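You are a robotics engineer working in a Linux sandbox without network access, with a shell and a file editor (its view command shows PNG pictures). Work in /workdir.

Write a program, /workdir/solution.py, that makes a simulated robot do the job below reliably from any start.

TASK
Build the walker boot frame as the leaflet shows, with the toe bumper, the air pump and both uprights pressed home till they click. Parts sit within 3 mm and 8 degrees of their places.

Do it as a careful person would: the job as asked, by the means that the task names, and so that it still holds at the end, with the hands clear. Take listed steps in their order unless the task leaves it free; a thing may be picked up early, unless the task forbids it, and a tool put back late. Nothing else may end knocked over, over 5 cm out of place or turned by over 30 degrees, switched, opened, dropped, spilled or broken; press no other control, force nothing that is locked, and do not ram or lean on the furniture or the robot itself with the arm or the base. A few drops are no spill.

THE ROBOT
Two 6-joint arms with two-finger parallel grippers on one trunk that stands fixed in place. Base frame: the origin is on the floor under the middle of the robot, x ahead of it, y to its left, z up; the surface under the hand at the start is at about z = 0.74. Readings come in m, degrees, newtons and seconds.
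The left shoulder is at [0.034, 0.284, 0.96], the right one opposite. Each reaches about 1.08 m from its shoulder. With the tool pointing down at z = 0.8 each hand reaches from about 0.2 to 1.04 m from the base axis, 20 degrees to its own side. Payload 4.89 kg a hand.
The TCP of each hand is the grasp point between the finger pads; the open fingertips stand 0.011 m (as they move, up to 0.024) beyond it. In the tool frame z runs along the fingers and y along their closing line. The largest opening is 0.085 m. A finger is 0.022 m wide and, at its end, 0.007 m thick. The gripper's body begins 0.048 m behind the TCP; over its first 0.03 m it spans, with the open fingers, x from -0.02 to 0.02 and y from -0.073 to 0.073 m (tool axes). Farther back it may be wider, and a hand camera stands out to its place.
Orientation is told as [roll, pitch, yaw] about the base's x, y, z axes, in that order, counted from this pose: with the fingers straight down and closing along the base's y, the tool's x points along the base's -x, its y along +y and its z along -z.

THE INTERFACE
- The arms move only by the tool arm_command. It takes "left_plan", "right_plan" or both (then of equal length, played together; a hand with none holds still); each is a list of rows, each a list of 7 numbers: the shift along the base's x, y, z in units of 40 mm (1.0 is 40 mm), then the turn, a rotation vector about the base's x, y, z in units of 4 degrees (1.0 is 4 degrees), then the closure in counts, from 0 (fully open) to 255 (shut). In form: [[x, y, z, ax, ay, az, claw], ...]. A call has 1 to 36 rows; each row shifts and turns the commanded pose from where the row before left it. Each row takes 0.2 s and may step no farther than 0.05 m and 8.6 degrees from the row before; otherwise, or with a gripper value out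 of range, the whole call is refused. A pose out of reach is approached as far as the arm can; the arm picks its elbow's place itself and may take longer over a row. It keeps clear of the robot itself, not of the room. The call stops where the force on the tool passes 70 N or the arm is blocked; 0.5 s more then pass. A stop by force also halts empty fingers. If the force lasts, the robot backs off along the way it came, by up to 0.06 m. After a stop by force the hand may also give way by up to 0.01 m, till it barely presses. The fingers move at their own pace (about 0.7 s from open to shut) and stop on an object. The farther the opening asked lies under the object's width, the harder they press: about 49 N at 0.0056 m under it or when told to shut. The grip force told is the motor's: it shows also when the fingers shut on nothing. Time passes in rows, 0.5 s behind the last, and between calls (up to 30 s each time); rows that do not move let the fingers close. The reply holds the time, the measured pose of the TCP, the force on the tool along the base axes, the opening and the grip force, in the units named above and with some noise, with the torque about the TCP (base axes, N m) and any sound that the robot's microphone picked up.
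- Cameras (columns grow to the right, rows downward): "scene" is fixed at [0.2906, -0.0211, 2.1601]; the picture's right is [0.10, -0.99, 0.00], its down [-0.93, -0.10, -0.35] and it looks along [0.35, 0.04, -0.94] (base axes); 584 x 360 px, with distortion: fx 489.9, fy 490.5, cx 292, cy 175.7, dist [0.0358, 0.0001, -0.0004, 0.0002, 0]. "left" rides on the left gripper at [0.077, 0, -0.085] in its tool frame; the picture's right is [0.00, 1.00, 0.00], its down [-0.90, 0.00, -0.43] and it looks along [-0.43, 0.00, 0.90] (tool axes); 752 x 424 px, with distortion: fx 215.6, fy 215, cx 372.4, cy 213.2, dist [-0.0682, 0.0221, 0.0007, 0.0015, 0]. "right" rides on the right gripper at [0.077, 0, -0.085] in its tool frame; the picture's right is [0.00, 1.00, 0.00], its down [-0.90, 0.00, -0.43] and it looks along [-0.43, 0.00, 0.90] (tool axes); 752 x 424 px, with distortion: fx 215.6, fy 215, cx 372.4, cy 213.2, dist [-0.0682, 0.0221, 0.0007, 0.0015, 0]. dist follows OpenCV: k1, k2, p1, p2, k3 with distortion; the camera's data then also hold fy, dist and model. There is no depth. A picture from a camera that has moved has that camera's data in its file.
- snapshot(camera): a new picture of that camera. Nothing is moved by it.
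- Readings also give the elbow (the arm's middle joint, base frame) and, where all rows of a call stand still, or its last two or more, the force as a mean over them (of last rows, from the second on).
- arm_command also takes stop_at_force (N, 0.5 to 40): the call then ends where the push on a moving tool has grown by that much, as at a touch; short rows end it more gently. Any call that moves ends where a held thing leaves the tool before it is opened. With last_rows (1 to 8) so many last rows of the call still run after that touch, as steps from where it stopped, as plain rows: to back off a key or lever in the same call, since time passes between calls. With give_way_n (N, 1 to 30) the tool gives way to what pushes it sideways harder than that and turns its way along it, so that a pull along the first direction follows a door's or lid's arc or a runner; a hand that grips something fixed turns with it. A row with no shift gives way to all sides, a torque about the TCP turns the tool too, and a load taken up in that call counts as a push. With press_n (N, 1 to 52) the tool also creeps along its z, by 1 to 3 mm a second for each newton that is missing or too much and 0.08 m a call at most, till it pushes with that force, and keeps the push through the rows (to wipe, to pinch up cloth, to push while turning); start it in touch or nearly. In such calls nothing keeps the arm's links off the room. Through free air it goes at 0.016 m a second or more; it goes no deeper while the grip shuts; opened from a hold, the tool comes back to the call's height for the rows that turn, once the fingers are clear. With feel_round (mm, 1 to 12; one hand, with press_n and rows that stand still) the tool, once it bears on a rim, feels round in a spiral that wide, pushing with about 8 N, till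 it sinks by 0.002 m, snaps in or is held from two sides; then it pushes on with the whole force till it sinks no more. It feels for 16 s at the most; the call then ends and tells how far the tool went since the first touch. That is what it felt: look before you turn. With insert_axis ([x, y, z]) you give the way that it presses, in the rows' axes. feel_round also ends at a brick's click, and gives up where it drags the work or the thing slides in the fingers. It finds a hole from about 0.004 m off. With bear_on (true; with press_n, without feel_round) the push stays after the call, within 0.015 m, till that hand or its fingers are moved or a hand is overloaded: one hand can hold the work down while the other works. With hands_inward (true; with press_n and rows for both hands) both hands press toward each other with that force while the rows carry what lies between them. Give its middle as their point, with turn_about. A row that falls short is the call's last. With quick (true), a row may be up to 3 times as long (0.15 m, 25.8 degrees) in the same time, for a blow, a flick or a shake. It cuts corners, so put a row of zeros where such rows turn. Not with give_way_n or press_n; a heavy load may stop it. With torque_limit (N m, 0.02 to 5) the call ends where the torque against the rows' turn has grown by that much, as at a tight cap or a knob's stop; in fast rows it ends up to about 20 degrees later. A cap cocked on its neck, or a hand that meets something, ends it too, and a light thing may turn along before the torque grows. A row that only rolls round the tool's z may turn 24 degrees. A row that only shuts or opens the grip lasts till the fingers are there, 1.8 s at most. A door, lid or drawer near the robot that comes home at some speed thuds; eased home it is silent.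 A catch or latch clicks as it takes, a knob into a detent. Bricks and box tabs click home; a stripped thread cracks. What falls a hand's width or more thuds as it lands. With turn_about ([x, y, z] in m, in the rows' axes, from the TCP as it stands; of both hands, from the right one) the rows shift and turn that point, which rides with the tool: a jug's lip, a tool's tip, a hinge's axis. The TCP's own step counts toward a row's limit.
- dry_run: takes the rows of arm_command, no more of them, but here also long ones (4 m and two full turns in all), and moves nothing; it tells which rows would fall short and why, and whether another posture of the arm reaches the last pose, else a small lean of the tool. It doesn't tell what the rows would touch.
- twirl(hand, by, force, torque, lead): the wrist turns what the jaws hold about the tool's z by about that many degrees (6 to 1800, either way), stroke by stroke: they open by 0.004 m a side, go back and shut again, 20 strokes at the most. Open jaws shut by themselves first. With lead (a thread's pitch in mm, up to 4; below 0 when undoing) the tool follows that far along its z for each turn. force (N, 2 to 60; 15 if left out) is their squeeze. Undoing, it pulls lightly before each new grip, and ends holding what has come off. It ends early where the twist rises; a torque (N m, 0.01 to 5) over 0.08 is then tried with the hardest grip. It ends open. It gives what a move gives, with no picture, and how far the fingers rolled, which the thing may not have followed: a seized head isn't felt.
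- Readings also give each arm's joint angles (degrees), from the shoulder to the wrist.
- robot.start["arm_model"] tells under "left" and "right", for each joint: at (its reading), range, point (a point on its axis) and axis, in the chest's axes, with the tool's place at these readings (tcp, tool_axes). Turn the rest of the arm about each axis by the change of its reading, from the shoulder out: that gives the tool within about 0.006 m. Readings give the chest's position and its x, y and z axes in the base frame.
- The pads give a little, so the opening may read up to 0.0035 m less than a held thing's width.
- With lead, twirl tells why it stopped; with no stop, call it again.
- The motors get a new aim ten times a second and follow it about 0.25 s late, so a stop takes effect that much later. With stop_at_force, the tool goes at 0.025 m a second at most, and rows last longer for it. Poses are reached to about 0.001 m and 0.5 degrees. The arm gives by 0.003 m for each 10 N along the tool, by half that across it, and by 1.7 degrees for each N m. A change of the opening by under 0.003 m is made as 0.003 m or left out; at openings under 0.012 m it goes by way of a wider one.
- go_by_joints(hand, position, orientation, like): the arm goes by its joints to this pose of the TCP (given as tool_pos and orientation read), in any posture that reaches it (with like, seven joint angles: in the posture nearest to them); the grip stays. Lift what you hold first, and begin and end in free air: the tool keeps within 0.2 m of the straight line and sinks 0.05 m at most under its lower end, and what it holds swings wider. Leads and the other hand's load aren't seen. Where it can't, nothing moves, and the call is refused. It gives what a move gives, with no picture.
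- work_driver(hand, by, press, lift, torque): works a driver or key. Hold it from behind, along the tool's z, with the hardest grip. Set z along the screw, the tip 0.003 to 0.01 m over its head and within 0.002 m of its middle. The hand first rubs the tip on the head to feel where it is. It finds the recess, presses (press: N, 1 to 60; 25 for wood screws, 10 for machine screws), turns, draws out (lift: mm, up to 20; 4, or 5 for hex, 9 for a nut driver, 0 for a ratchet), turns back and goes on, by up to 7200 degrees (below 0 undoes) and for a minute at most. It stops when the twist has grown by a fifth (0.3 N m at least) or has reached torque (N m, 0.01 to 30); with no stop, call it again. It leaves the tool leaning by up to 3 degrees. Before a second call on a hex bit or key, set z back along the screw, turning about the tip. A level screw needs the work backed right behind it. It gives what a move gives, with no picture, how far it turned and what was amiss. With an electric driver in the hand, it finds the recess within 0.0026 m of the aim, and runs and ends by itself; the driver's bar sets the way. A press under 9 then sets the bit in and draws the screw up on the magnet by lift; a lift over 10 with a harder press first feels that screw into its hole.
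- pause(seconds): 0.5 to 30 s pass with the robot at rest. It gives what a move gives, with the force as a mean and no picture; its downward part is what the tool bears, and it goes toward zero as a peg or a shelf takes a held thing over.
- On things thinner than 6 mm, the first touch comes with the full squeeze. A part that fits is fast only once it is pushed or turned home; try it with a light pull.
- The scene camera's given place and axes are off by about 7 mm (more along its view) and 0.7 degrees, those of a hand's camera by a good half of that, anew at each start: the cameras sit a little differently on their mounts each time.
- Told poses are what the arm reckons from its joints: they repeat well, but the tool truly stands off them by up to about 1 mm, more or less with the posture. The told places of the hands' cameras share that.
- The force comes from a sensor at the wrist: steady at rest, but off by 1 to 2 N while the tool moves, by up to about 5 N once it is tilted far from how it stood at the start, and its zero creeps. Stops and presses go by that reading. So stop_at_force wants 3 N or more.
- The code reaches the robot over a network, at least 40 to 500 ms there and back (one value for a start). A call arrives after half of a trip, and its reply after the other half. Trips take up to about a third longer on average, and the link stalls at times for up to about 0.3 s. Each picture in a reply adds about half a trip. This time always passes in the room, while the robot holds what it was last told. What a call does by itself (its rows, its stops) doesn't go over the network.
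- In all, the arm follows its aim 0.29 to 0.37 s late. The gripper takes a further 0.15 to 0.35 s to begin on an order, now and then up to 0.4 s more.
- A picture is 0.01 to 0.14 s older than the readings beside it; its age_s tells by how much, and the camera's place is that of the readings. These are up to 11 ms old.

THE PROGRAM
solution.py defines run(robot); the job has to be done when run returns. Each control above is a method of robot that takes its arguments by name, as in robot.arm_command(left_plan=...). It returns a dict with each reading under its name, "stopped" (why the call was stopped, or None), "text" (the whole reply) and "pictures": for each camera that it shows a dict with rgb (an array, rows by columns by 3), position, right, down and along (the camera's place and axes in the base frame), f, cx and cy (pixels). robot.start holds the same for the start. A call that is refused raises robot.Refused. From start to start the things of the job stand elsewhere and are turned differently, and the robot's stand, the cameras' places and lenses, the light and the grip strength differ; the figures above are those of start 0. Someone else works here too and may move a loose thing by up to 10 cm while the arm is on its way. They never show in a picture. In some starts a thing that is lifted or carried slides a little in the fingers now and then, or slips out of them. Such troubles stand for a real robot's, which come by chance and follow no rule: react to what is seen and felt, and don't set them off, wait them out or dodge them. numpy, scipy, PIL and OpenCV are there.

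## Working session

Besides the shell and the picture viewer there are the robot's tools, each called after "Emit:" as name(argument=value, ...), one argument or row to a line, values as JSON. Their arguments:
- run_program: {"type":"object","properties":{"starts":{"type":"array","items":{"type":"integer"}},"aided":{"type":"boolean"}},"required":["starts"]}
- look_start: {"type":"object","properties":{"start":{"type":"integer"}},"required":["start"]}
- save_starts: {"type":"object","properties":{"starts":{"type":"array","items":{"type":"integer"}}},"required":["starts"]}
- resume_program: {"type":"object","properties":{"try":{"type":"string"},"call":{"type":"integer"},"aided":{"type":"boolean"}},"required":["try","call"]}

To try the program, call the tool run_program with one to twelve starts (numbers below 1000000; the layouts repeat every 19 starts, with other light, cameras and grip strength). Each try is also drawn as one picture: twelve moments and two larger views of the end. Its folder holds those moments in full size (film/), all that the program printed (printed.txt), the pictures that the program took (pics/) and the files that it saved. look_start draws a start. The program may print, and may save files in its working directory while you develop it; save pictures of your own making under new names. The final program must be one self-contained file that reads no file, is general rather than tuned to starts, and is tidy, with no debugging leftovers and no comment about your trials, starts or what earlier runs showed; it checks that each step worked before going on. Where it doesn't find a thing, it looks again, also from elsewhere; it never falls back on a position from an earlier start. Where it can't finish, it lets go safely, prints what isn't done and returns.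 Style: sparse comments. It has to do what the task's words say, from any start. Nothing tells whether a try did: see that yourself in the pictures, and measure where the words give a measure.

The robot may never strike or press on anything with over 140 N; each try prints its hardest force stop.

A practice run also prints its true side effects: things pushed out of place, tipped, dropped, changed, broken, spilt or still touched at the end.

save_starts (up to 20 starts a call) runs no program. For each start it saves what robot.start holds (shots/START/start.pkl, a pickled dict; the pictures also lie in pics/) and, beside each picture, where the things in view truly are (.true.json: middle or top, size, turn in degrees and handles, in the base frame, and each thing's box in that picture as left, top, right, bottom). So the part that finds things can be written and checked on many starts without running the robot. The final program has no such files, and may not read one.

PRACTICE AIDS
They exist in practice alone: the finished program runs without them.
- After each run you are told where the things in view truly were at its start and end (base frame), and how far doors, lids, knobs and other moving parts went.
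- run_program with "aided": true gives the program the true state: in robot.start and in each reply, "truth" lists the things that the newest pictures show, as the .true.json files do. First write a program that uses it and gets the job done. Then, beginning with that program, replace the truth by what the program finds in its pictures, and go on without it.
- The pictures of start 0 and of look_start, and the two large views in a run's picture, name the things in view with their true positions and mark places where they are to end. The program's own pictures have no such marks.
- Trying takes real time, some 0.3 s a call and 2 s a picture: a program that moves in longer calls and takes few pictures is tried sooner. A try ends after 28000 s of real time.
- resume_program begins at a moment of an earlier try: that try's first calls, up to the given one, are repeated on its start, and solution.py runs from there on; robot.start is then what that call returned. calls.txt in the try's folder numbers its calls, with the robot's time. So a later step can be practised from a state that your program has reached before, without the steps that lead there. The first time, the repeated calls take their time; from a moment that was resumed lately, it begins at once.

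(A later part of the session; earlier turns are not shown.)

```bash
cd /workdir && wc -l src/*.py && cat src/h_job.py
```

```text
  116 src/a_geom.py
  185 src/b_shapes.py
  341 src/c_vision.py
  253 src/d_arm.py
  156 src/e_parts.py
  270 src/f_scene.py
  208 src/g_handling.py
  355 src/h_job.py
 1884 total
# ---------------------------------------------------------------- the work

AT_SEAT = (1.5, 1.5, 0.4, 0.1, 0.1, 0.4)


class Job(Handler):

    def workable(self, pose, margin):
        """Whether every step could be done with the shell at this pose."""
        actual, todo = self.shell.pose, [part for part in self.steps if not part.placed]
        self.shell.pose = pose
        try:
            for part in todo:
                options = self.fitting_holds(part)
                if not options or part in self.uprights and not self.way_to_take(part, part.home, options, margin):
                    return False
                arm, hold = options[0]
                if part.steady_at and self.steadying_pose(arm, part, pose @ part.seat @ hold.tool) is None:
                    return False
                part.placed = True
            return True
        finally:
            self.shell.pose = actual
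            for part in todo:
                part.placed = False

    def shell_place(self):
        """A pose for the shell in which the arms reach all its seats, and to which the way is free."""
        shell, others = self.shell, self.boxes(self.shell, *self.fitted())
        start = shell.settled()
        offsets = itertools.product(range(-20, 21, 10), range(-60, 61, 15), (0, 4, -4))
        poses = [shift(895 + x, 80 + y, TABLE) @ turn(Z, -78 + yaw)
                 for x, y, yaw in sorted(offsets, key=lambda by: norm(np.multiply(by, (1, 0.5, 3))))]
        for (margin, brush), pose in itertools.product(((8, 0), (4, 0), (3, 30)), poses):
            rooms = [gap(stepped(start, share * stride(start, pose)) @ shell.shape.boxes, others)
                     for share in np.linspace(0, 1, 7)]
            if rooms[-1] > margin and min(rooms) + brush > min(margin, rooms[0] - 1) and self.workable(pose, margin):
                return pose
        raise Trouble("there is no place for the shell")

    def draw_shell(self, shell):
        """Draws the shell by its near socket to where the arms can work on it."""
        arm, goal = self.left, self.shell_place()
        if max(np.divide(apart(shell.pose, goal), (5, 2))) < 1:
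            return
        holds = [Hold(tips_over(SOCKET_X, -SOCKET_Y, 73, 180, lean), 18.9, spare=10) for lean in (0, 15)]
        holds += [Hold(tips_over(SOCKET_X, -SOCKET_Y, 64, -90, lean), 58, spare=8) for lean in (30, 45)]
        for hold in holds:
            path = [shift(z=z) @ pose @ hold.tool for pose in (shell.pose, goal) for z in (0, 55)]
            if all(arm.solve(shift(8) @ tool) is not None for tool in path) \
                    and all(gap(tool @ gripper_boxes(hold.open), self.boxes(shell)) > 3 for tool in path[:2]):
                break
        else:
            raise Trouble("the shell cannot be taken hold of")
        self.pick(arm, shell, hold, shell.pose)
        arm.step(3 * Z)
        arm.move(shift(z=3) @ goal @ inv(shell.grip), pace=12)
        arm.step(-3 * Z)
        self.release(arm, hold.open)
        arm.step(55 * Z)
        self.refit(shell, [self.look(arm)], LOOSELY)
        if not self.workable(shell.pose, 2.5):
            raise Trouble("the shell has not come to its place")

    def touch(self, arm, pose, opening=0, rise=25):
        arm.claw = counts(opening)
        self.travel(arm, shift(z=rise) @ pose)
        arm.tare()
        arm.move(shift(z=-6) @ pose, stop_at_force=4)

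    def steadying_pose(self, arm, part, tool):
        """Where the other hand can hold the shell down while this one works at the given pose."""
        helper, (*point, end) = self.other(arm), part.steady_at
        busy = np.concatenate([arm.body(arm.solve(shift(z=z) @ tool), 55) for z in (0, part.entry + 30)])
        for lean, side in itertools.product((0, 10, 20, 30, 40), (0, 30) if end else (0, -30, -60, -90)):
            pose = self.shell.pose @ Hold(tips_over(*point, end + side, lean), 0).tool
            joints = helper.solve(pose)
            if joints is not None and helper.solve(shift(z=25) @ pose) is not None:
                body = helper.body(joints, 0)
                if gap(body, busy) > 15 and gap(shift(z=4) @ body, self.boxes(part)) > 1:
                    return pose
        return None

    def steady(self, arm, part):
        """The other hand comes to rest on the shell, so that this does not rock while the part is pressed in."""
        tool = self.shell.pose @ part.seated_tool
        reached = all(arm.solve(shift(z=z) @ tool) is not None for z in (0, part.entry + 30))
        pose = self.steadying_pose(arm, part, tool) if reached else None
        if pose is None:
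            raise Trouble("no hand can hold the shell down")
        self.touch(self.other(arm), pose)
        self.other(arm).bear(12)

    def post(self, part):
        return self.uprights[int(part.seat[1, 3] < 0)]

    def fit_post(self, part, view, spread):
        """How the upright under the part stands off its reckoned pose, as a fit."""
        post = self.post(part)
        stand = self.where(post)
        blockers = np.concatenate([self.boxes(post), *self.carried()])
        return adjust(Fit(post.shape, stand, spread, blockers, stand @ shift(x=200)), [view])

    def hover(self, part, height):
        return shift(z=part.entry + height) @ self.shell.pose @ part.seated_tool

    def choose_slant(self, arm, part):
        """Foam that droops in the fingers is left as slanted as the arm's reach needs it."""
        for angle in (0, -2, -4, -6, -8) if part in self.foams else ():
            part.slant = shift(15) @ turn(Y, angle) @ shift(-15)
            if arm.solve(self.hover(part, 36)) is not None:
                return

    def aim(self, arm, part):
        """Hovers over the seat and measures it and the held part in the same pictures. Returns the seat's pose."""
        views = []
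        for height in (32, 13 if part in self.sleeves else 7):
            arm.move(self.hover(part, height), stop_at_force=8)
            views.append(self.look(arm))
            if not self.check_grip(arm, views[-1]) or max(np.divide(apart(inv(part.grip), part.hold.tool), 15)) > 1:
                raise Trouble(f"the {part.name} sits badly in the fingers")
            self.refit(self.shell, views, AT_SEAT, self.shell.pose @ shift(*part.seat[:3, 3]), 0.28)
        seat = self.shell.pose @ part.seat
        if part in self.sleeves:
            self.aim_from_aside(arm, part)
            fit = self.fit_post(part, views[-1], (0.1, 0.1, 0.7, 0.03, 0.2, 0.03))
            seat = fit.pose @ inv(fit.first) @ seat
        return seat

    def aim_from_aside(self, arm, part):
        """The holding hand sees an upright edge on; the other one sees how the part stands along its width."""
        top, facing = carry(self.where(self.post(part)), 215 * X), heading(-self.shell.pose[:3, 1])
        stances = [(facing + side, lean) for side in (20, 35, 5) for lean in (35, 25, 45)]
        view = self.look_at(self.other(arm), top, [240], stances)
        if view is None:
            return
        view.fingers = np.concatenate([view.tool @ finger_boxes(self.other(arm).opening),
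                                       arm.tool @ finger_boxes(arm.opening)])
        post = self.fit_post(part, view, (2, 2, 1, 0.03, 0.03, 0.4))
        seen = post.pose @ inv(post.first) @ arm.tool
        fit = follow(Fit(part.shape, seen @ part.grip, (2, 0.05, 2, 0.03, 1, 0.03), self.boxes(), seen), view)
        if min(post.support, fit.support) > 0.5:
            part.grip = inv(seen) @ fit.pose

    def slide_in(self, arm, part, seat):
        """Lowers the held part to its seat. Returns the height over the seat at which it stops."""
        shell, depth = seat @ inv(part.seat), 6 if part in self.sleeves else 3.5

        def tool(offset, z):
            return shell @ shift(*offset, z) @ part.seated_tool

        def place():
            return (arm.tool[:3, 3] - tool((0, 0), 0)[:3, 3]) @ shell[:3, :3]

        def go(offset, z):
            arm.move(tool(offset, z), stop_at_force=8 if part.clicks else 3.5)
            if not self.holding(arm):
                raise Trouble(f"the {part.name} is not in the fingers")

        def feel_past(level, play, doubt):
            """Where the part catches on an edge, tries the likeliest offset that is not yet ruled out."""
            offsets = grid([[-3, -3], [3.05, 3.05]], 0.1, 0)[..., :2]
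            chance = np.exp(-norm(offsets / doubt, axis=2))
            for _ in range(16):
                odds = cv2.GaussianBlur(chance, (0, 0), 3)
                offset = offsets[np.unravel_index(odds.argmax(), odds.shape)]
                go(offset, level + 3)
                go(offset, level - depth - 5.5)
                if place()[2] < level - depth:
                    return offset
                chance[(abs(offsets - place()[:2]) < play).all(2)] *= 0.07
            raise Trouble(f"the {part.name} does not go on")

        arm.tare()
        offset = feel_past(part.entry, part.play, 0.8)
        if part.shoulder:
            offset = feel_past(part.shoulder, (0.45, 9), (0.7, 0.01))
        for _ in range(3 if part in self.sleeves else 1):
            if place()[2] > 3 or part not in self.sleeves:
                go(offset, -3)
        return place()[2]

    def press_home(self, arm, due, helper=None):
        """Presses harder and harder until the clicks are as many as are due. Says whether they came."""
        for _ in range(16):
            if self.clicks >= due or arm.force[2] > 54:
                break
            if helper:
                helper.bear(np.clip(arm.force[2] + 10, 28, 50))
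            arm.lean_on(arm.force[2] + 10)
        arm.bear(0)
        return self.clicks >= due

    def press_upright(self, post):
        """Presses on an upright's top until a click is heard. Any sideways push would undo that."""
        top = carry(self.where(post), (215 + 4 * self.sleeves[self.uprights.index(post) - 2].placed) * X)
        poses = [Hold(tips_over(*top, heading(-self.shell.pose[:3, 1]), lean), 0).tool for lean in (0, 10, 20, 30)]
        for pose, arm in itertools.product(poses, self.arms):
            if all(arm.solve(shift(z=z) @ pose) is not None for z in (0, 30)):
                self.park(self.other(arm))
                self.touch(arm, pose)
                before = self.clicks
                for _ in range(10):
                    if self.clicks <= before and arm.force[2] < 42:
                        arm.step(-4 * Z)
                arm.step((25 + 0.6 * arm.force[2]) * Z, 8)
                return

    def secure(self, suspect):
        """Presses the uprights home again for as long as one is out of its catch."""
        posts = sorted((post for post in self.uprights if post.placed), key=lambda post: post is not suspect)
        for post in posts[:1] + posts * 2:
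            if self.clicks < self.clicks_due():
                self.press_upright(post)
        if self.clicks < self.clicks_due():
            print("A part has come out of its catch, and no click was heard when it was pressed again.")
        self.clicks = self.clicks_due()

    def pat_down(self, arm, part):
        """Presses foam down on both sides of the pegs."""
        pose = self.where(part) @ Hold(tips_over(15, 0, part.shape.size[2], 180, 7), 18).tool
        self.touch(arm, pose, 18, part.entry + 10)
        arm.bear(7)
        arm.step(45 * Z)

    def seated(self, part, views, within=3.2):
        seat, blockers = self.shell.pose @ part.seat, self.boxes(part)
        fit = adjust(Fit(part.shape, seat, (0.7, 0.7, 3, 0.7, 1.5, 1), blockers), views)
        coloured = part in self.uprights or max(view.tinge(part.shape, fit.pose, blockers) for view in views) > 0
        return coloured and fit.support > 0.45 and norm(fit.change[:3]) < within and norm(fit.change[3:6]) < 5

    def fit_part(self, part):
        arm = self.fetch(part)
        helper = self.other(arm) if part.steady_at else None
        self.choose_slant(arm, part)
        self.travel(arm, self.hover(part, 32))
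        if helper:
            self.steady(arm, part)
        seat, due = self.aim(arm, part), self.clicks_due(part)
        try:
            height = self.slide_in(arm, part, seat)
            if height > (5 if part in self.sleeves else 18) or part.clicks and not self.press_home(arm, due, helper):
                raise Trouble(f"the {part.name} does not go home")
        except Trouble:
            arm.step((self.hover(part, 5)[2, 3] - arm.tool[2, 3]) * Z, 20)
            raise
        self.release(arm, part.hold.width + 4 if part in self.foams else part.hold.open)
        part.placed = True
        arm.step(-45 * arm.tool[:3, 2])
        if helper:
            helper.step(50 * Z)
        if part in self.foams and not self.seated(part, [self.look(arm)], 2):
            self.pat_down(arm, part)
        elif part in self.foams or part.clicks:
            return
        if not self.seated(part, [self.look(arm)]):
            part.placed = False
            raise Trouble(f"the {part.name} is not in its seat")

    def clicks_due(self, *parts):
        return sum(part.clicks for part in {*self.fitted(), *parts})

    def check_shell(self):
        """Follows the shell if it has been moved, looking from well above its uprights."""
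        shell, arm = self.shell, self.nearest_arm(self.shell.middle)
        views = [self.look_at(arm, shell.middle, [400], [(side, lean) for lean in (0, 10, 20, 30)])
                 for side in (190, 120)]
        try:
            self.refit(shell, list(filter(None, views)) or [self.look(arm)], LOOSELY)
        except Trouble:
            self.locate(shell, shell.middle)

    def recover(self, again):
        """Lifts the hands clear and finds out how things stand. A part that fails 'again' in one grip is taken anew."""
        part, before = self.focus, self.shell.pose
        for arm in self.arms:
            if not self.parked(arm):
                arm.step(30 * Z)
        holder = next((arm for arm in self.arms if arm.held), None)
        kept = holder and self.holding(holder, self.look(holder))
        if kept and not again:
            return
        if kept:
            self.lay_aside(holder)
        elif holder:
            self.release(holder, part.hold.open)
        lost = part is not self.shell and not part.placed
        if lost and part.pose is not None:
            part.last_seen, part.pose = part.middle, None
        self.check_shell()
        if lost:
            self.retrieve(part)
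        if part is not self.shell and max(np.divide(apart(before, self.shell.pose), (10, 4))) > 1 \
                and not self.workable(self.shell.pose, 2.5):
            self.draw_shell(self.shell)

    def retrieve(self, part):
        """Finds a part that was lost from sight. It may have fallen into its seat."""
        seat = self.shell.pose @ part.seat
        middle = carry(seat, part.shape.middle)
        if norm((part.last_seen - middle)[:2]) < 40 and part is next(step for step in self.steps if not step.placed):
            views = self.look_around(self.nearest_arm(middle), part, middle)
            if views and self.seated(part, views):
                part.pose = part.rest = seat
                part.placed = not part.clicks or self.clicks >= self.clicks_due(part)
                return
        self.search(part, part.last_seen)

    def persist(self, step, part):
        self.focus, failed = part, []
        for attempt in range(14):
            try:
                if attempt:
                    self.recover(failed[-2:] == [self.picks] * 2)
                if not part.placed:
                    step(part)
                self.secure(self.post(part))
                return
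            except Trouble as trouble:
                print(f"Trouble: {trouble}.")
                failed.append(self.picks)
                if failed[-5:] == [self.picks] * 5:
                    break
        raise Trouble(f"the {part.name} could not be put in its place")

    def build(self):
        self.take_stock()
        self.persist(self.draw_shell, self.shell)
        for part in self.steps:
            self.persist(self.fit_part, part)
            self.shell.shape.colour += " " + part.shape.colour

    def finish(self):
        """Puts down what is still held and takes the hands away."""
        for arm in sorted(self.arms, key=lambda arm: not arm.held):
            try:
                if arm.held:
                    self.lay_aside(arm)
                self.park(arm)
            except Trouble:
                if arm.held:
                    arm.step((TABLE + 20 - arm.tool[2, 3]) * Z, stop_at_force=4)
                    self.release(arm, arm.held.hold.open)
                arm.step(80 * Z)


def run(robot):
    job = Job(robot)
    try:
        job.build()
    except Trouble as trouble:
        print(f"Stopped: {trouble}.")
    job.finish()
    missing = [part.name for part in job.steps if not part.placed]
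    print(f"Not fitted: {', '.join(missing)}." if missing else "The walker boot frame is built.")
```

```bash
cd /workdir && cat src/g_handling.py
```

```text
# ---------------------------------------------------------------- taking, carrying and putting down

IN_HAND = (1.5, 1, 0.8, 0.4, 1.5, 0.6, 0.02)
HEADINGS = (-90, -110, -70, -135, 90, 70, 110, 45, 180, 0)


class Handler(Scene):

    def fits(self, arm, pose, hold, margin, part, rise=50):
        """Whether the arm can come down to the pose and keep 'margin' from the things beside its fingers."""
        if pose[2, 2] > -0.45 or abs(pose[2, 1]) > 0.6 or not arm.within_reach(pose):
            return False
        under, beside, up = self.ground(part), self.upstanding(part), approach(pose)

        def clear(boxes):
            return gap(boxes, under, 0) > -1 and gap(boxes, beside, margin + 1) > margin

        if not all(clear(shift(*height * up) @ pose @ gripper_boxes(hold.open)) for height in (0, 20, 60, 100, 140)):
            return False
        joints = arm.solve(pose)
        return joints is not None and arm.solve(shift(*rise * up) @ pose) is not None \
            and clear(arm.body(joints, hold.open, loaded=False))

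    def fitting_holds(self, part):
        """The arms and holds with which the part can be brought down to its seat."""
        seat = self.shell.pose @ part.seat
        lift = part.entry if part in self.foams else 0
        return [(arm, hold) for hold in part.holds for arm in self.arms
                if self.fits(arm, shift(z=lift) @ seat @ hold.tool, hold, 1, part, rise=part.entry - lift + 32)]

    def can_take(self, arm, pose, hold, margin, part):
        """Whether the arm can come down to the part and has it in sight on the way."""
        tool, points = pose @ hold.tool, carry(pose, part.shape.points)
        eyes = (carry(tool, MOUNT[:3, 3]) + height * approach(tool) for height in (50, 12))
        return self.fits(arm, tool, hold, margin, part) \
            and all(hidden(eye, points, self.upstanding(part)).mean() < 0.5 for eye in eyes)

    def way_to_take(self, part, pose, options, margin):
        for (arm, hold), alike in itertools.product(options, part.alike):
            if self.can_take(arm, pose @ alike, hold, margin, part):
                return arm, hold, pose @ alike
        return None

    def places(self, part):
        """Free poses in which the part could be put down."""
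        shape, board, everything = part.shape, self.board, self.boxes(part)
        sites = [carry(board.pose, (x, 0, 8)) for x in (-10, 15, -35)]
        for x, y in itertools.product((690, 800), (60, -410)):
            sites.append(max(grid([[x, y], [x + 110, y + 420]], 30, TABLE).reshape(-1, 3),
                             key=lambda site: gap(shift(*site)[None], everything, 90) - 0.02 * abs(site[1])))
        poses = []
        for side, site, yaw in itertools.product(part.sides, sites, HEADINGS):
            pose = turn(Z, yaw) @ side @ shift(*-shape.middle)
            poses.append(shift(*site - carry(pose, shape.points)[:, 2].min() * Z) @ pose)
        poses += [twin.home for twin in self.steps if twin.shape is shape]
        others = self.boxes(part, board)
        return [pose for pose in poses if gap(pose @ shape.boxes, others) > 20
                and gap(shift(z=4) @ pose @ shape.boxes, board.pose @ board.shape.boxes) > 0]

    def plain_ways(self, part):
        """Every spare hold with either arm, the steepest first."""
        return sorted(itertools.product(part.spares, [part.pose @ alike for alike in part.alike], self.arms),
                      key=lambda way: round((way[1] @ way[0].tool)[2, 2] + 0.25 * way[0].rank, 1))

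    def skew_ways(self, part):
        """For a part in an awkward place: holds that are more and more askew and off its middle."""
        chance, ways = np.random.default_rng(self.picks), []
        plain = [(hold, pose, arm) for hold, pose, arm in self.plain_ways(part)
                 if hold.rank == 0 and (pose @ hold.tool)[2, 2] < -0.45 and abs((pose @ hold.tool)[2, 1]) < 0.6]
        for amount in np.linspace(0.4, 1, 30000) if plain else ():
            hold, pose, arm = plain[chance.integers(len(plain))]
            hold = skewed(part.shape, hold, amount * chance.uniform(-1, 1, 5))
            if arm.within_reach(pose @ hold.tool) and encloses(part.shape, hold) \
                    and self.can_take(arm, pose, hold, 1.5, part):
                ways.append((hold, pose, arm))
                if len(ways) > 5:
                    break
        return ways

    def relay(self, part, options, ways):
        """Moves the part a step toward lying where and how it can be taken for fitting. Says whether it could."""
        places = self.places(part)
        for _ in range(3):
            goals = [place for place in places if self.way_to_take(part, place, options, 6)]
            for margin, (hold, pose, arm) in itertools.product((6, 1.5), ways):
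                if self.can_take(arm, pose, hold, margin, part):
                    for place in goals:
                        if self.fits(arm, place @ hold.tool, hold, 6, part):
                            self.pick(arm, part, hold, pose)
                            self.put_down(arm, place)
                            if hold.rank == ASKEW:
                                self.search(part, part.middle)
                            return True
            options = [(arm, hold) for arm, hold in itertools.product(self.arms, part.spares) if hold.rank == 0
                       and any(self.fits(arm, place @ hold.tool, hold, 6, part) for place in goals)]
        return False

    def make_room(self, part):
        """Moves away a loose part that lies close by. Says whether it could."""
        return any(gap(other.pose @ other.shape.boxes, part.pose @ part.shape.boxes) < 20
                   and self.relay(other, self.fitting_holds(other), self.plain_ways(other))
                   for other in self.loose() if other is not part)

    def fetch(self, part):
        """Takes the part with a hold that suits its seat. Returns the arm that holds it."""
        for arm in self.arms:
            if arm.held is part:
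                return arm
        options = self.fitting_holds(part)
        if not options:
            raise Trouble(f"the seat of the {part.name} is out of reach")
        for _ in range(5):
            way = self.way_to_take(part, part.pose, options, 6) or self.way_to_take(part, part.pose, options, 2.5)
            if way:
                self.pick(way[0], part, *way[1:])
                return way[0]
            if not (self.relay(part, options, self.plain_ways(part)) or self.make_room(part)
                    or self.relay(part, options, self.skew_ways(part))):
                break
        raise Trouble(f"there is no way to take the {part.name}")

    def carried(self):
        return [arm.tool @ arm.held.grip @ arm.held.shape.boxes for arm in self.arms if arm.held]

    def refit(self, part, views, spread=CLOSELY, pivot=None, least=0.42):
        blockers = np.concatenate([self.boxes(part, self.board), *self.carried()])
        fit = adjust(Fit(part.shape, part.settled(), spread, blockers, pivot), views)
        if fit.support < 0.65:
            fit = hopped(fit, views, (5, 5, 0, 0, 0, 0), spread)
        if fit.support < least or fit.latest < 0.7 * least:
            raise Trouble(f"the {part.name} is not where it was")
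        part.pose = fit.pose

    def holding(self, arm, view=None):
        """Foam hardly keeps the fingers apart, so it is known by their force and by its colour."""
        part, tip = arm.held, fingertip(arm.opening)
        if gap(part.grip @ part.shape.boxes, box((-9, 9), (-5, 5), (tip - 35, tip - 1))[None]) > 0:
            return False
        if part in self.foams:
            return view is None or arm.reading("grasp_force") > 0.6 \
                or view.tinge(part.shape, view.tool @ part.grip, ()) > 0.5
        return arm.opening > part.hold.shut + 1.5

    def check_grip(self, arm, view):
        """Measures how the part sits in the fingers. Says whether the picture showed that."""
        part = arm.held
        squash = min(1.0, arm.opening / part.soft) if part.soft and part.hold.width > 35 else 1.0
        fit = Fit(part.shape, view.tool @ part.grip, IN_HAND, self.boxes(), view.tool @ shift(z=12), squash)
        fit = follow(fit, view) if self.holding(arm, view) else fit
        if fit.support > 0.25:
            part.grip = inv(view.tool) @ fit.pose
        if not self.holding(arm, view):
            raise Trouble(f"the {part.name} is not in the fingers")
        return fit.support > 0.25

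    def pick(self, arm, part, hold, pose):
        self.focus, self.picks = part, self.picks + 1
        part.rest, part.pose = part.rest @ inv(part.pose) @ pose, pose
        self.park(self.other(arm))
        arm.claw = counts(hold.open)
        up = approach(pose @ hold.tool)
        self.travel(arm, shift(*50 * up) @ pose @ hold.tool)
        views = [self.look(arm)]
        self.refit(part, views, LOOSELY)
        arm.move(shift(*12 * up) @ part.settled() @ hold.tool, stop_at_force=5)
        views.append(self.look(arm))
        self.refit(part, views)
        arm.move(part.pose @ hold.tool, stop_at_force=5)
        miss = inv(arm.tool) @ part.pose @ hold.tool
        if norm(miss[:3, 3]) > 4:
            raise Trouble(f"something is in the way of the {part.name}")
        for _ in range(2 if part in self.foams else 1):
            arm.jaws(hold.shut)
        part.grip, part.hold, arm.held = shift(miss[0, 3], 0, miss[2, 3]) @ inv(hold.tool), hold, part
        if arm.opening > hold.width + 3.5:
            self.release(arm, hold.open)
            raise Trouble(f"the {part.name} does not lie as it seemed")
        if part is not self.shell:
            off = part.middle - carry(self.shell.pose @ part.seat, part.shape.middle)
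            arm.step(max(25, (part.entry + 20 - off[2]) * (norm(off[:2]) < 15)) * Z)
            self.check_grip(arm, self.look(arm))

    def release(self, arm, opening):
        part = arm.held
        part.pose, part.grip, arm.held = arm.tool @ part.grip, None, None
        arm.jaws(opening)

    def put_down(self, arm, place):
        part = arm.held
        self.park(self.other(arm))
        self.travel(arm, shift(z=25) @ place @ inv(part.grip))
        self.check_grip(arm, self.look(arm))
        arm.move(shift(z=20) @ place @ inv(part.grip), stop_at_force=5)
        arm.move(shift(z=-3) @ place @ inv(part.grip), stop_at_force=3.5)
        self.release(arm, part.hold.open)
        part.rest = place
        arm.step(45 * Z)

    def lay_aside(self, arm):
        part = arm.held
        options = self.fitting_holds(part)
        places = [place for place in self.places(part)
                  if self.fits(arm, shift(z=8) @ place @ inv(part.grip), part.hold, 6, part)]
        if not places:
            raise Trouble(f"there is no place for the {part.name}")
        self.put_down(arm, next((place for place in places if self.way_to_take(part, place, options, 6)), places[0]))
```

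```bash
cd /workdir && cat src/f_scene.py src/e_parts.py
```

```text
# ---------------------------------------------------------------- keeping track of the things

ROOM = [box((600, 1300), (-700, 700), (600, TABLE)), box((1115, 1300), (380, 700), (600, 870)),
        box((1240, 1300), (-700, 700), (600, 1300))]
UNSEEN = [box((600, 1300), (-700, 700), (600, 840)), box((1060, 1300), (-700, 700), (600, 1000))]
SURVEY = {"left": [(790, 410), (960, 300), (900, 70), (730, 150)], "right": [(770, -310), (940, -260), (760, -80)]}
FARTHER = [(1040, 140), (1020, -60), (680, 480), (680, -440), (1030, 480), (1000, -440)]
PARK = {"left": hand_pose((560, 480, 1000), 180), "right": hand_pose((560, -480, 1000), 180)}
OVERHEAD = [(180, lean) for lean in (0, 10, 20, 30, 40)]
AROUND = list(itertools.product(range(0, 360, 30), range(-45, 31, 15)))
ROUGHLY, LOOSELY, CLOSELY = (5, 5, 4, 0.5, 0.5, 5), (4, 4, 0.8, 0.2, 0.2, 4), (1.5, 1.5, 0.6, 0.15, 0.15, 1.5)


class Scene:
    """The robot and what it knows of the table."""

    def __init__(self, robot):
        self.robot, self.reply = robot, robot.start
        self.left, self.right = self.arms = Arm(self, "left"), Arm(self, "right")
        self.shell = Part("shell", shell_shape())
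        self.leaflet = Part("leaflet", leaflet_shape())
        self.board = Part("board", board_shape())
        self.insole, self.pump, self.bumper, self.uprights = insole(), pump(), bumper(), uprights()
        self.foams = [self.insole, *wedges()]
        self.sleeves = (sleeves("wide guide", guide_shape("black", 75, 39.2), 85, shoulder=65)
                        + sleeves("narrow guide", guide_shape("blue", 69, 33.2), 150)
                        + sleeves("tip", tip_shape(), 199, through=False))
        self.steps = [*self.foams, self.pump, self.bumper, *self.uprights, *self.sleeves]
        self.parts = [self.shell, self.leaflet, *self.steps, self.board]
        self.surveyed = False
        self.focus = None
        self.clicks = self.picks = 0

    def other(self, arm):
        return self.right if arm is self.left else self.left

    def where(self, part):
        return self.shell.pose @ part.seat if part.placed else part.pose

    def fitted(self):
        return [part for part in self.steps if part.placed]

    def loose(self):
        return [part for part in self.steps if part.pose is not None and part.grip is None and not part.placed]

    def boxes(self, *without):
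        """Boxes round the things that are known and not held."""
        return self.boxes_of(part for part in self.parts if part not in without)

    def boxes_of(self, parts):
        known = [part for part in parts if part.placed or part.pose is not None and part.grip is None]
        return np.concatenate([np.empty((0, 4, 4))] + [self.where(part) @ part.shape.boxes for part in known])

    def ground(self, part):
        """Boxes round the flat things on which the part may lie."""
        flats = [flat for flat in (self.board, *self.foams) if flat is not part]
        return np.concatenate([ROOM[:1], self.boxes_of(flats), self.shell.pose @ self.shell.shape.boxes[:1]])

    def upstanding(self, part):
        """Boxes round all else that is about the part."""
        return np.concatenate([ROOM[1:], self.boxes(part, self.board, self.shell, *self.foams),
                               self.shell.pose @ self.shell.shape.boxes[1:]])

    def obstacles(self, arm):
        other = self.other(arm)
        return np.concatenate([ROOM + UNSEEN * (not self.surveyed), self.boxes(), other.body(other.joints)])

    def travel(self, arm, goal):
        arm.travel(goal, self.obstacles(arm))

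    def parked(self, arm):
        return apart(arm.tool, PARK[arm.name])[0] < 5

    def park(self, arm):
        if not self.parked(arm):
            self.travel(arm, PARK[arm.name])

    def look(self, arm):
        """A picture in which the other arm counts as blocking the sight."""
        view, other = arm.look(), self.other(arm)
        view.fingers = np.concatenate([view.fingers, other.body(other.joints)])
        return view

    def stands(self, arm, target, distances, stances):
        """The free poses of the tool from which its camera is aimed at the target."""
        obstacles = self.obstacles(arm)
        for distance, (side, lean) in itertools.product(distances, stances):
            goal = viewpoint(target, distance, side, lean)
            joints = arm.solve(goal)
            if joints is not None and gap(arm.body(joints), obstacles) > 12:
                yield goal

    def look_from(self, arm, goals):
        """A view from the first of these poses to which there is a way, or None."""
        obstacles = self.obstacles(arm)
        for goal in goals:
            if arm.route(goal, obstacles):
                arm.travel(goal, obstacles)
                return self.look(arm)
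        return None

    def look_at(self, arm, target, distances=(300,), stances=OVERHEAD):
        return self.look_from(arm, self.stands(arm, target, distances, stances))

    def nearest_arm(self, place):
        """The arm nearest to the place, with its fingers open and the other one out of its way."""
        arm = min(self.arms, key=lambda arm: norm(arm.pivots[0, :2] - place[:2]))
        self.park(self.other(arm))
        arm.claw = counts(60)
        return arm

    def look_around(self, arm, part, target):
        """Views of the part at the target, with nothing in between and from directions far apart."""
        points = target + 0.4 * part.shape.size.min() * np.vstack([np.eye(3), -np.eye(3)])
        blockers, views = self.upstanding(part), []

        def merit(goal):
            eye = carry(goal, MOUNT[:3, 3])
            novelty = min([0.5] + [norm(unit(eye - target) - unit(view.eye - target)) for view in views])
            return novelty - hidden(eye, points, blockers, 10).mean() - norm(eye - target) / 900 \
                - apart(arm.tool, goal)[1] / 1500

        goals = list(self.stands(arm, target, (190, 250, 320), AROUND))
        for _ in range(4):
            views += filter(None, [self.look_from(arm, sorted(goals, key=merit, reverse=True)[:8])])
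        return views

    def overviews(self, near):
        """Views from above a place, then from all over the table."""
        near = np.clip(near[:2], *WORKTOP)
        for place in [near, *sorted([*SURVEY["left"], *SURVEY["right"], *FARTHER], key=lambda p: norm(p - near))]:
            place = np.array([*place, TABLE])
            arm = self.nearest_arm(place)
            view = self.look_at(arm, place, (300, 380, 440))
            if view:
                yield arm, view, place

    def find(self, part, views, corners=WORKTOP, spread=LOOSELY):
        """Searches the views for the part, resting as it did, and notes its pose. Says whether it was there."""
        aboard = self.fitted() if part is self.shell else []
        taken = self.boxes(*self.parts) if part is self.board else self.boxes(part, self.board, *aboard)
        sightings = []
        for view in views:
            for score, pose in spot(view, part.shape, part.rest, taken, corners)[:3]:
                fit = adjust(Fit(part.shape, pose, spread, taken), [view])
                merit = (score + fit.support) * min(1, 0.7 + fit.seen / 100)
                if merit > 0.88 and gap(fit.pose @ part.shape.boxes, taken) > -4:
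                    sightings.append((merit, fit.pose, view))
        best, least = None, 1.15 if part in (self.leaflet, self.board) else 1.3
        for merit, pose, _ in sightings:
            merit += 0.1 * len({view for _, other, view in sightings if apart(pose, other)[0] < 20})
            if merit > least:
                best, least = pose, merit
        if best is not None:
            part.pose = best
        return best is not None

    def locate(self, part, near):
        for _, view, place in self.overviews(near):
            if self.find(part, [view], place[:2] + [[-220], [220]]):
                return view
        raise Trouble(f"the {part.name} was not found")

    def refresh(self, view):
        """Follows the loose parts in the view that have been moved."""
        for part in self.loose():
            blockers = self.boxes(part, self.board)
            if norm(part.middle - view.eye) < 450 and view.open_to(part.middle[None], blockers)[0]:
                fit = adjust(Fit(part.shape, part.pose, CLOSELY, blockers), [view])
                if fit.seen > 25 and fit.support < 0.4:
                    self.find(part, [view], part.around(130))

    def measure_board(self, views):
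        board = self.board
        fit = Fit(board.shape, board.pose, (8, 8, 0.1, 0.02, 0.02, 2), self.boxes(board))
        if adjust(fit, views, (8, 5, 3, 1.5)).support > 0.4:
            board.pose = fit.pose

    def lowered(self, part, pose):
        """The level pose at the height at which the part rests on what is under its middle portion."""
        pose, ground = shift(z=TABLE - carry(pose, part.shape.points)[:, 2].min()) @ pose, self.ground(part)
        middle = shift(*carry(pose, part.shape.middle))
        foot = middle @ np.diag([0.6, 0.6, 1, 1]) @ inv(middle) @ pose @ part.shape.boxes
        return shift(z=next(z for z in itertools.count() if gap(shift(z=z) @ foot, ground) > -0.7)) @ pose

    def work_out(self, part, views, eye, place):
        """How a part lies that the eye saw in front of the place, as a fit. Most lie flat on one of their faces."""
        shape, blockers = part.shape, self.boxes(self.board)
        half = 110 + 0.8 * shape.size.max()
        shadows = [Shadow(view, shape, self.upstanding(part), place, half, half / 130) for view in views]

        def best(poses, spread):
            fits = (adjust(Fit(shape, pose, spread, blockers), views) for pose in poses)
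            likeliest = max(fits, key=lambda fit: fit.seen ** 0.5 * (fit.support - 0.35 + 0.015 * fit.pose[2, 2]))
            return hopped(likeliest, views, (6, 6, 0, 0, 0, 0), spread)

        flips = [np.eye(4), *(shape.turned(axis, 180) for axis in (X, Y, Z))]
        guesses = [pose @ flip for pose in outlined(shape, shadows, eye, place) for flip in flips]
        free = best(guesses, (3, 3, 3, 6, 6, 6))
        level_axis = free.pose[:3, int(abs(free.pose[2, 0]) > 0.7)]
        middle = shift(*carry(free.pose, shape.middle)) @ turn(Z, heading(level_axis))
        flat = best([self.lowered(part, shift(x, y) @ middle @ frame(spin) @ shift(*-shape.middle))
                     for spin in Rotation.create_group("O").as_matrix() for x in (-7, 0, 7) for y in (-7, 0, 7)],
                    (4, 4, 1, 0.05, 0.05, 4))
        return flat if flat.support > free.support - 0.06 else free

    def search(self, part, near):
        """Looks for a part that may have fallen and lie anyhow."""
        part.last_seen, part.pose, tried = near, None, []
        for arm, view, middle in self.overviews(near):
            self.refresh(view)
            for place in Shadow(view, part.shape, self.upstanding(part), middle, 260, 2).peaks(3):
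                if sum(norm(place - other) < 30 for other in tried) > 1:
                    continue
                tried.append(place)
                views = [view, *self.look_around(arm, part, place + 25 * unit(view.eye - place))]
                self.measure_board(views)
                fit = self.work_out(part, views, view.eye, place)
                tinge = np.mean([view.tinge(part.shape, fit.pose, fit.blockers) for view in views])
                if len(views) > 1 and fit.seen > 50 and fit.support > 0.5 and tinge > 0 \
                        and gap(fit.pose @ part.shape.boxes, self.boxes(self.board, self.shell, *self.uprights)) > -5:
                    part.pose = part.rest = fit.pose
                    return
        raise Trouble(f"the {part.name} was not found")

    def calibrate(self, arm):
        """Finds the camera's errors by viewing the insole from all round."""
        shape, target = self.insole.shape, self.insole.middle
        guesses = {}
        for side, lean, distance in [(180, 20, 190), (100, 0, 250), (60, -25, 170), (0, -30, 200), (-80, 0, 170),
                                     (-120, 20, 230)]:
            view = self.look_at(arm, target, [distance], [(side, lean), (side + 20, lean), (side, lean - 15)])
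            if view and self.find(self.insole, [view], self.insole.around(30), ROUGHLY):
                guesses[view] = self.insole.pose
        if len(guesses) < 4:
            return False
        fit = Fit(shape, self.insole.settled(), (8, 8, 0.7, 0.2, 0.2, 3), self.boxes(*self.parts))
        adjust(fit, list(guesses), (2, 3, 1.5, 1.5), arm.lens, guesses)
        self.insole.pose = fit.pose
        return fit.support > 0.75

    def take_stock(self):
        views = []
        for arm in self.arms:
            self.park(self.other(arm))
            views += filter(None, [self.look_at(arm, np.array([*place, TABLE])) for place in SURVEY[arm.name]])
        for part in self.parts:
            if not self.find(part, views, spread=ROUGHLY):
                views.append(self.locate(part, WORKTOP.mean(0)))
            part.pose = part.settled()
        self.surveyed = True
        for arm in self.arms[::-1]:
            for _ in range(3):
                self.park(self.other(arm))
                if self.calibrate(arm):
                    break
                arm.lens.errors = np.zeros(10)
                self.locate(self.insole, self.insole.middle)
            else:
                raise Trouble(f"the {arm.name} camera could not be checked against the insole")
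        board = self.board
        for part in self.parts:
            if part not in (self.insole, board):
                self.find(part, views, part.around(25))
            part.pose = part.home = part.settled()
        self.measure_board(views)
        if board.pose[:3, 0] @ (self.insole.middle - board.middle) < 0:
            board.pose = board.pose @ turn(Z, 180)


# ---------------------------------------------------------------- how each part is handled

ASKEW = 3


class Hold:
    """A way to grip a part: the tool's pose in the part's frame, from that of the fingertips, and the openings."""

    def __init__(self, tips, width, spare=6.0, squeeze=8.0, rank=0):
        self.tool, self.rank = tips @ shift(z=-fingertip(width)), rank
        self.width, self.open, self.shut = width, min(round(width + 2 * spare), FULL_OPEN), width - squeeze


def tips_over(x, y, z, side, lean):
    """The pose of the fingertips that has their lower corner at the height z."""
    return hand_pose((x, y, z + 11 * abs(np.sin(np.radians(lean)))), side, lean)


def pinches(shape, lines, squeeze=8.0, clear=2.3):
    """Grips from all round each line (point, direction, width) that stay clear of what the part may lie on."""
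    holds = []
    for (rank, spare, short), (at, axis, width) in itertools.product(((0, 6, 0), (1, 3.5, 0), (2, 3.5, 5)), lines):
        for angle, across in itertools.product(range(0, 360, 15), (axis, -axis)):
            along = carry(turn(axis, angle), np.roll(axis, 1))
            room = shape.size / 2 + np.sign(along) * (shape.middle - at) - clear - 11 * np.sqrt(abs(1 - along ** 2))
            depth = min(14, *(room / np.maximum(abs(along), 0.6))[abs(along) > 0.6]) - short
            tips = frame(np.c_[np.cross(across, along), across, along], at + depth * along)
            hold = Hold(tips, width, spare, squeeze, rank)
            if short < shape.size.min() / 3 and gap(hold.tool @ gripper_boxes(hold.open + 6), shape.boxes) > 0:
                holds.append(hold)
    return holds


def skewed(shape, hold, amounts):
    """The hold moved along the part, drawn back and turned, by amounts from -1 to 1. Closing straightens the part."""
    along, back, tilt, lean, twist = amounts * [0.35 * shape.size.max(), 7, 24, 10, 22]
    back = abs(back) + hold.width / 2 * abs(np.sin(np.radians(tilt)))
    tips = shift(*along * np.eye(3)[shape.size.argmax()]) @ hold.tool @ shift(z=fingertip(hold.width) - back)
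    spare = 3.5 + 0.2 * max(abs(tilt), abs(twist))
    return Hold(nudged(tips, [0, 0, 0, tilt, lean, twist]), hold.width, spare, hold.width - hold.shut, ASKEW)


def encloses(shape, hold):
    """Whether the open fingers pass the part and both pads meet it as they close."""
    tip = fingertip(hold.width)
    pads = [box((-7, 7), (s * (hold.width / 2 - 4), s * hold.open / 2), (tip - 25, tip - 4)) for s in (-1, 1)]
    return gap(hold.tool @ gripper_boxes(hold.open), shape.boxes, 3) > 2 \
        and all(gap(hold.tool @ pad[None], shape.boxes, 1) < 0 for pad in pads)


class Part:
    """A thing on the table. It has a pose where it lies, a grip while it is held, and a seat on the shell.

    holds      grips from which it can be fitted, the best first
    spares     further grips, good for moving it elsewhere or turning it over
    alike      turns that leave it looking the same
    sides      turns that bring it onto another side on which it can rest
    entry      the height over its seat at which it meets the shell
    play       how far it may be off, along and across the shell, and still go in
    shoulder   the height over its seat of a step that it has to pass
    clicks     whether it is pressed home
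    steady_at  where on the shell the other hand holds that down meanwhile, and from which side
    soft       the width under which it squashes in a grip"""

    def __init__(self, name, shape, seat=None, level=0.0, holds=(), spares=(), alike=(), sides=(), entry=0.0,
                 play=(0.5, 0.5), shoulder=None, clicks=False, steady_at=None, soft=0.0):
        self.name, self.shape, self.seat, self.holds, self.spares = name, shape, seat, holds, spares
        self.alike, self.sides = [np.eye(4), *alike], [np.eye(4), *sides]
        self.entry, self.play, self.shoulder = entry, play, shoulder
        self.clicks, self.steady_at, self.soft = clicks, steady_at, soft
        self.rest = shift(z=TABLE + level)
        self.pose = self.home = self.last_seen = self.grip = self.hold = None
        self.slant = np.eye(4)
        self.placed = False

    @property
    def seated_tool(self):
        """The pose in the shell's frame at which the tool has brought the held part to its seat."""
        return self.seat @ self.slant @ inv(self.grip)

    @property
    def middle(self):
        return carry(self.pose, self.shape.middle)

    def around(self, distance):
        return self.middle[:2] + [[-distance], [distance]]

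    def settled(self):
        """Its pose, freed of any rise or tilt against the way it rests."""
        spin = self.pose[:3, :3] @ self.rest[:3, :3].T
        lying = turn(Z, heading([spin[0, 0] + spin[1, 1], spin[1, 0] - spin[0, 1]])) @ self.rest
        return shift(*(self.middle - carry(lying, self.shape.middle))[:2]) @ lying


def foam(name, shape, bottom, widths, **details):
    """Foam is held lightly, as its holes narrow in a grip. 'widths' tells where it can be gripped, the best first."""
    x, width = widths[0]
    holds = [Hold(tips_over(x, 0, 2.2, 180, lean), width, 5, 5.5) for lean in (0, 7, 14)]
    spares = pinches(shape, [(np.array([x, 0, 4.5]), Y, width) for x, width in widths], 7)
    return Part(name, shape, shift(PEG_X, 0, bottom), holds=holds, spares=spares, entry=PEG_TOP - bottom,
                play=(0.8, 0.8), soft=58.3, **details)


def insole():
    shape = insole_shape()
    return foam("insole", shape, INSIDE, [(97, 58.7), (82, 59), (66, 63)], level=18, alike=[shape.turned(X, 180)])


def wedges():
    kinds = [("green", 119.1, [88, 50]), ("yellow", 92.2, [50, 30]), ("red", 66.1, [26])]
    return [foam(f"{colour} wedge", wedge_shape(colour, end), INSIDE + 8 + 9 * k, [(x, 58) for x in xs])
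            for k, (colour, end, xs) in enumerate(kinds)]


def pump():
    shape = pump_shape()
    holds = [Hold(hand_pose((0, 0, 20), side, lean) @ shift(z=12), 36, 9)
             for lean in (15, 25, 35, 45) for side in (180, 210)]
    spares = pinches(shape, [(18 * Z, Y, 36)], 8, 4)
    return Part("pump", shape, shift(NIPPLE_X, 0, BOSS_TOP), holds=holds, spares=spares,
                alike=[turn(Z, angle) for angle in range(15, 360, 15)], sides=[turn(Y, 107)],
                entry=NIPPLE_TOP - BOSS_TOP, play=(0.6, 0.6), clicks=True, steady_at=(42, 0, INSIDE + 8, 0), soft=37.3)


def bumper():
    shape = bumper_shape()
    holds = [Hold(tips_over(0, 0, 12, -90, lean), 30.4) for lean in (10, 20, 30, 40)]
    return Part("bumper", shape, shift(TONGUE_X + 3.5, 0, INSIDE), holds=holds,
                spares=pinches(shape, [(shape.middle, X, 30.4), (shape.middle, Z, 36)]), entry=TONGUE_TOP - INSIDE,
                clicks=True, steady_at=(SOCKET_X, -SOCKET_Y, SOCKET_TOP, 180))


def on_uprights(name, shape, seat, **details):
    return [Part(f"{side} {name}", shape, shift(SOCKET_X, y, SOCKET_FOOT) @ seat, **details)
            for side, y in (("far", SOCKET_Y), ("near", -SOCKET_Y))]


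def uprights():
    shape = upright_shape()
    holds = [Hold(tips_over(x, 0, -11, 180, lean), 38) for lean in (-45, -37, -29) for x in (115, 130)]
    spares = pinches(shape, [(x * X, Y, width) for x, width in ((108, 38), (132, 38), (68, 44))], clear=1.4)
    return on_uprights("upright", shape, frame(np.c_[Z, -X, -Y]), level=21, holds=holds, spares=spares,
                       alike=[turn(X, 180)], entry=SOCKET_TOP - SOCKET_FOOT, play=(2.5, 0.45), clicks=True)


def sleeves(name, shape, step, shoulder=None, through=True):
    """Guides and tips are taken from the heel's side, so that the upright passes between the fingers."""
    holds = [Hold(tips_over(x, 0, 2.5, 180, lean), 16) for lean in (40, 46, 34) for x in (-2, -9)]
    widths = shape.size + [0.6, 0.4, 0]
    spares = pinches(shape, [(shape.middle, np.eye(3)[k], widths[k]) for k in (1, 0, 2)], clear=3)
    alike = [shape.turned(axis, 180) for axis in (Z, X, Y)[:3 if through else 1]]
    sides = [turn(X, angle) for angle in (90, 180)[:1 if through else 2]]
    return on_uprights(name, shape, shift(z=step), holds=holds, spares=spares, alike=alike, sides=sides,
                       entry=215 - step, play=(2.5, 0.45), shoulder=shoulder)
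```

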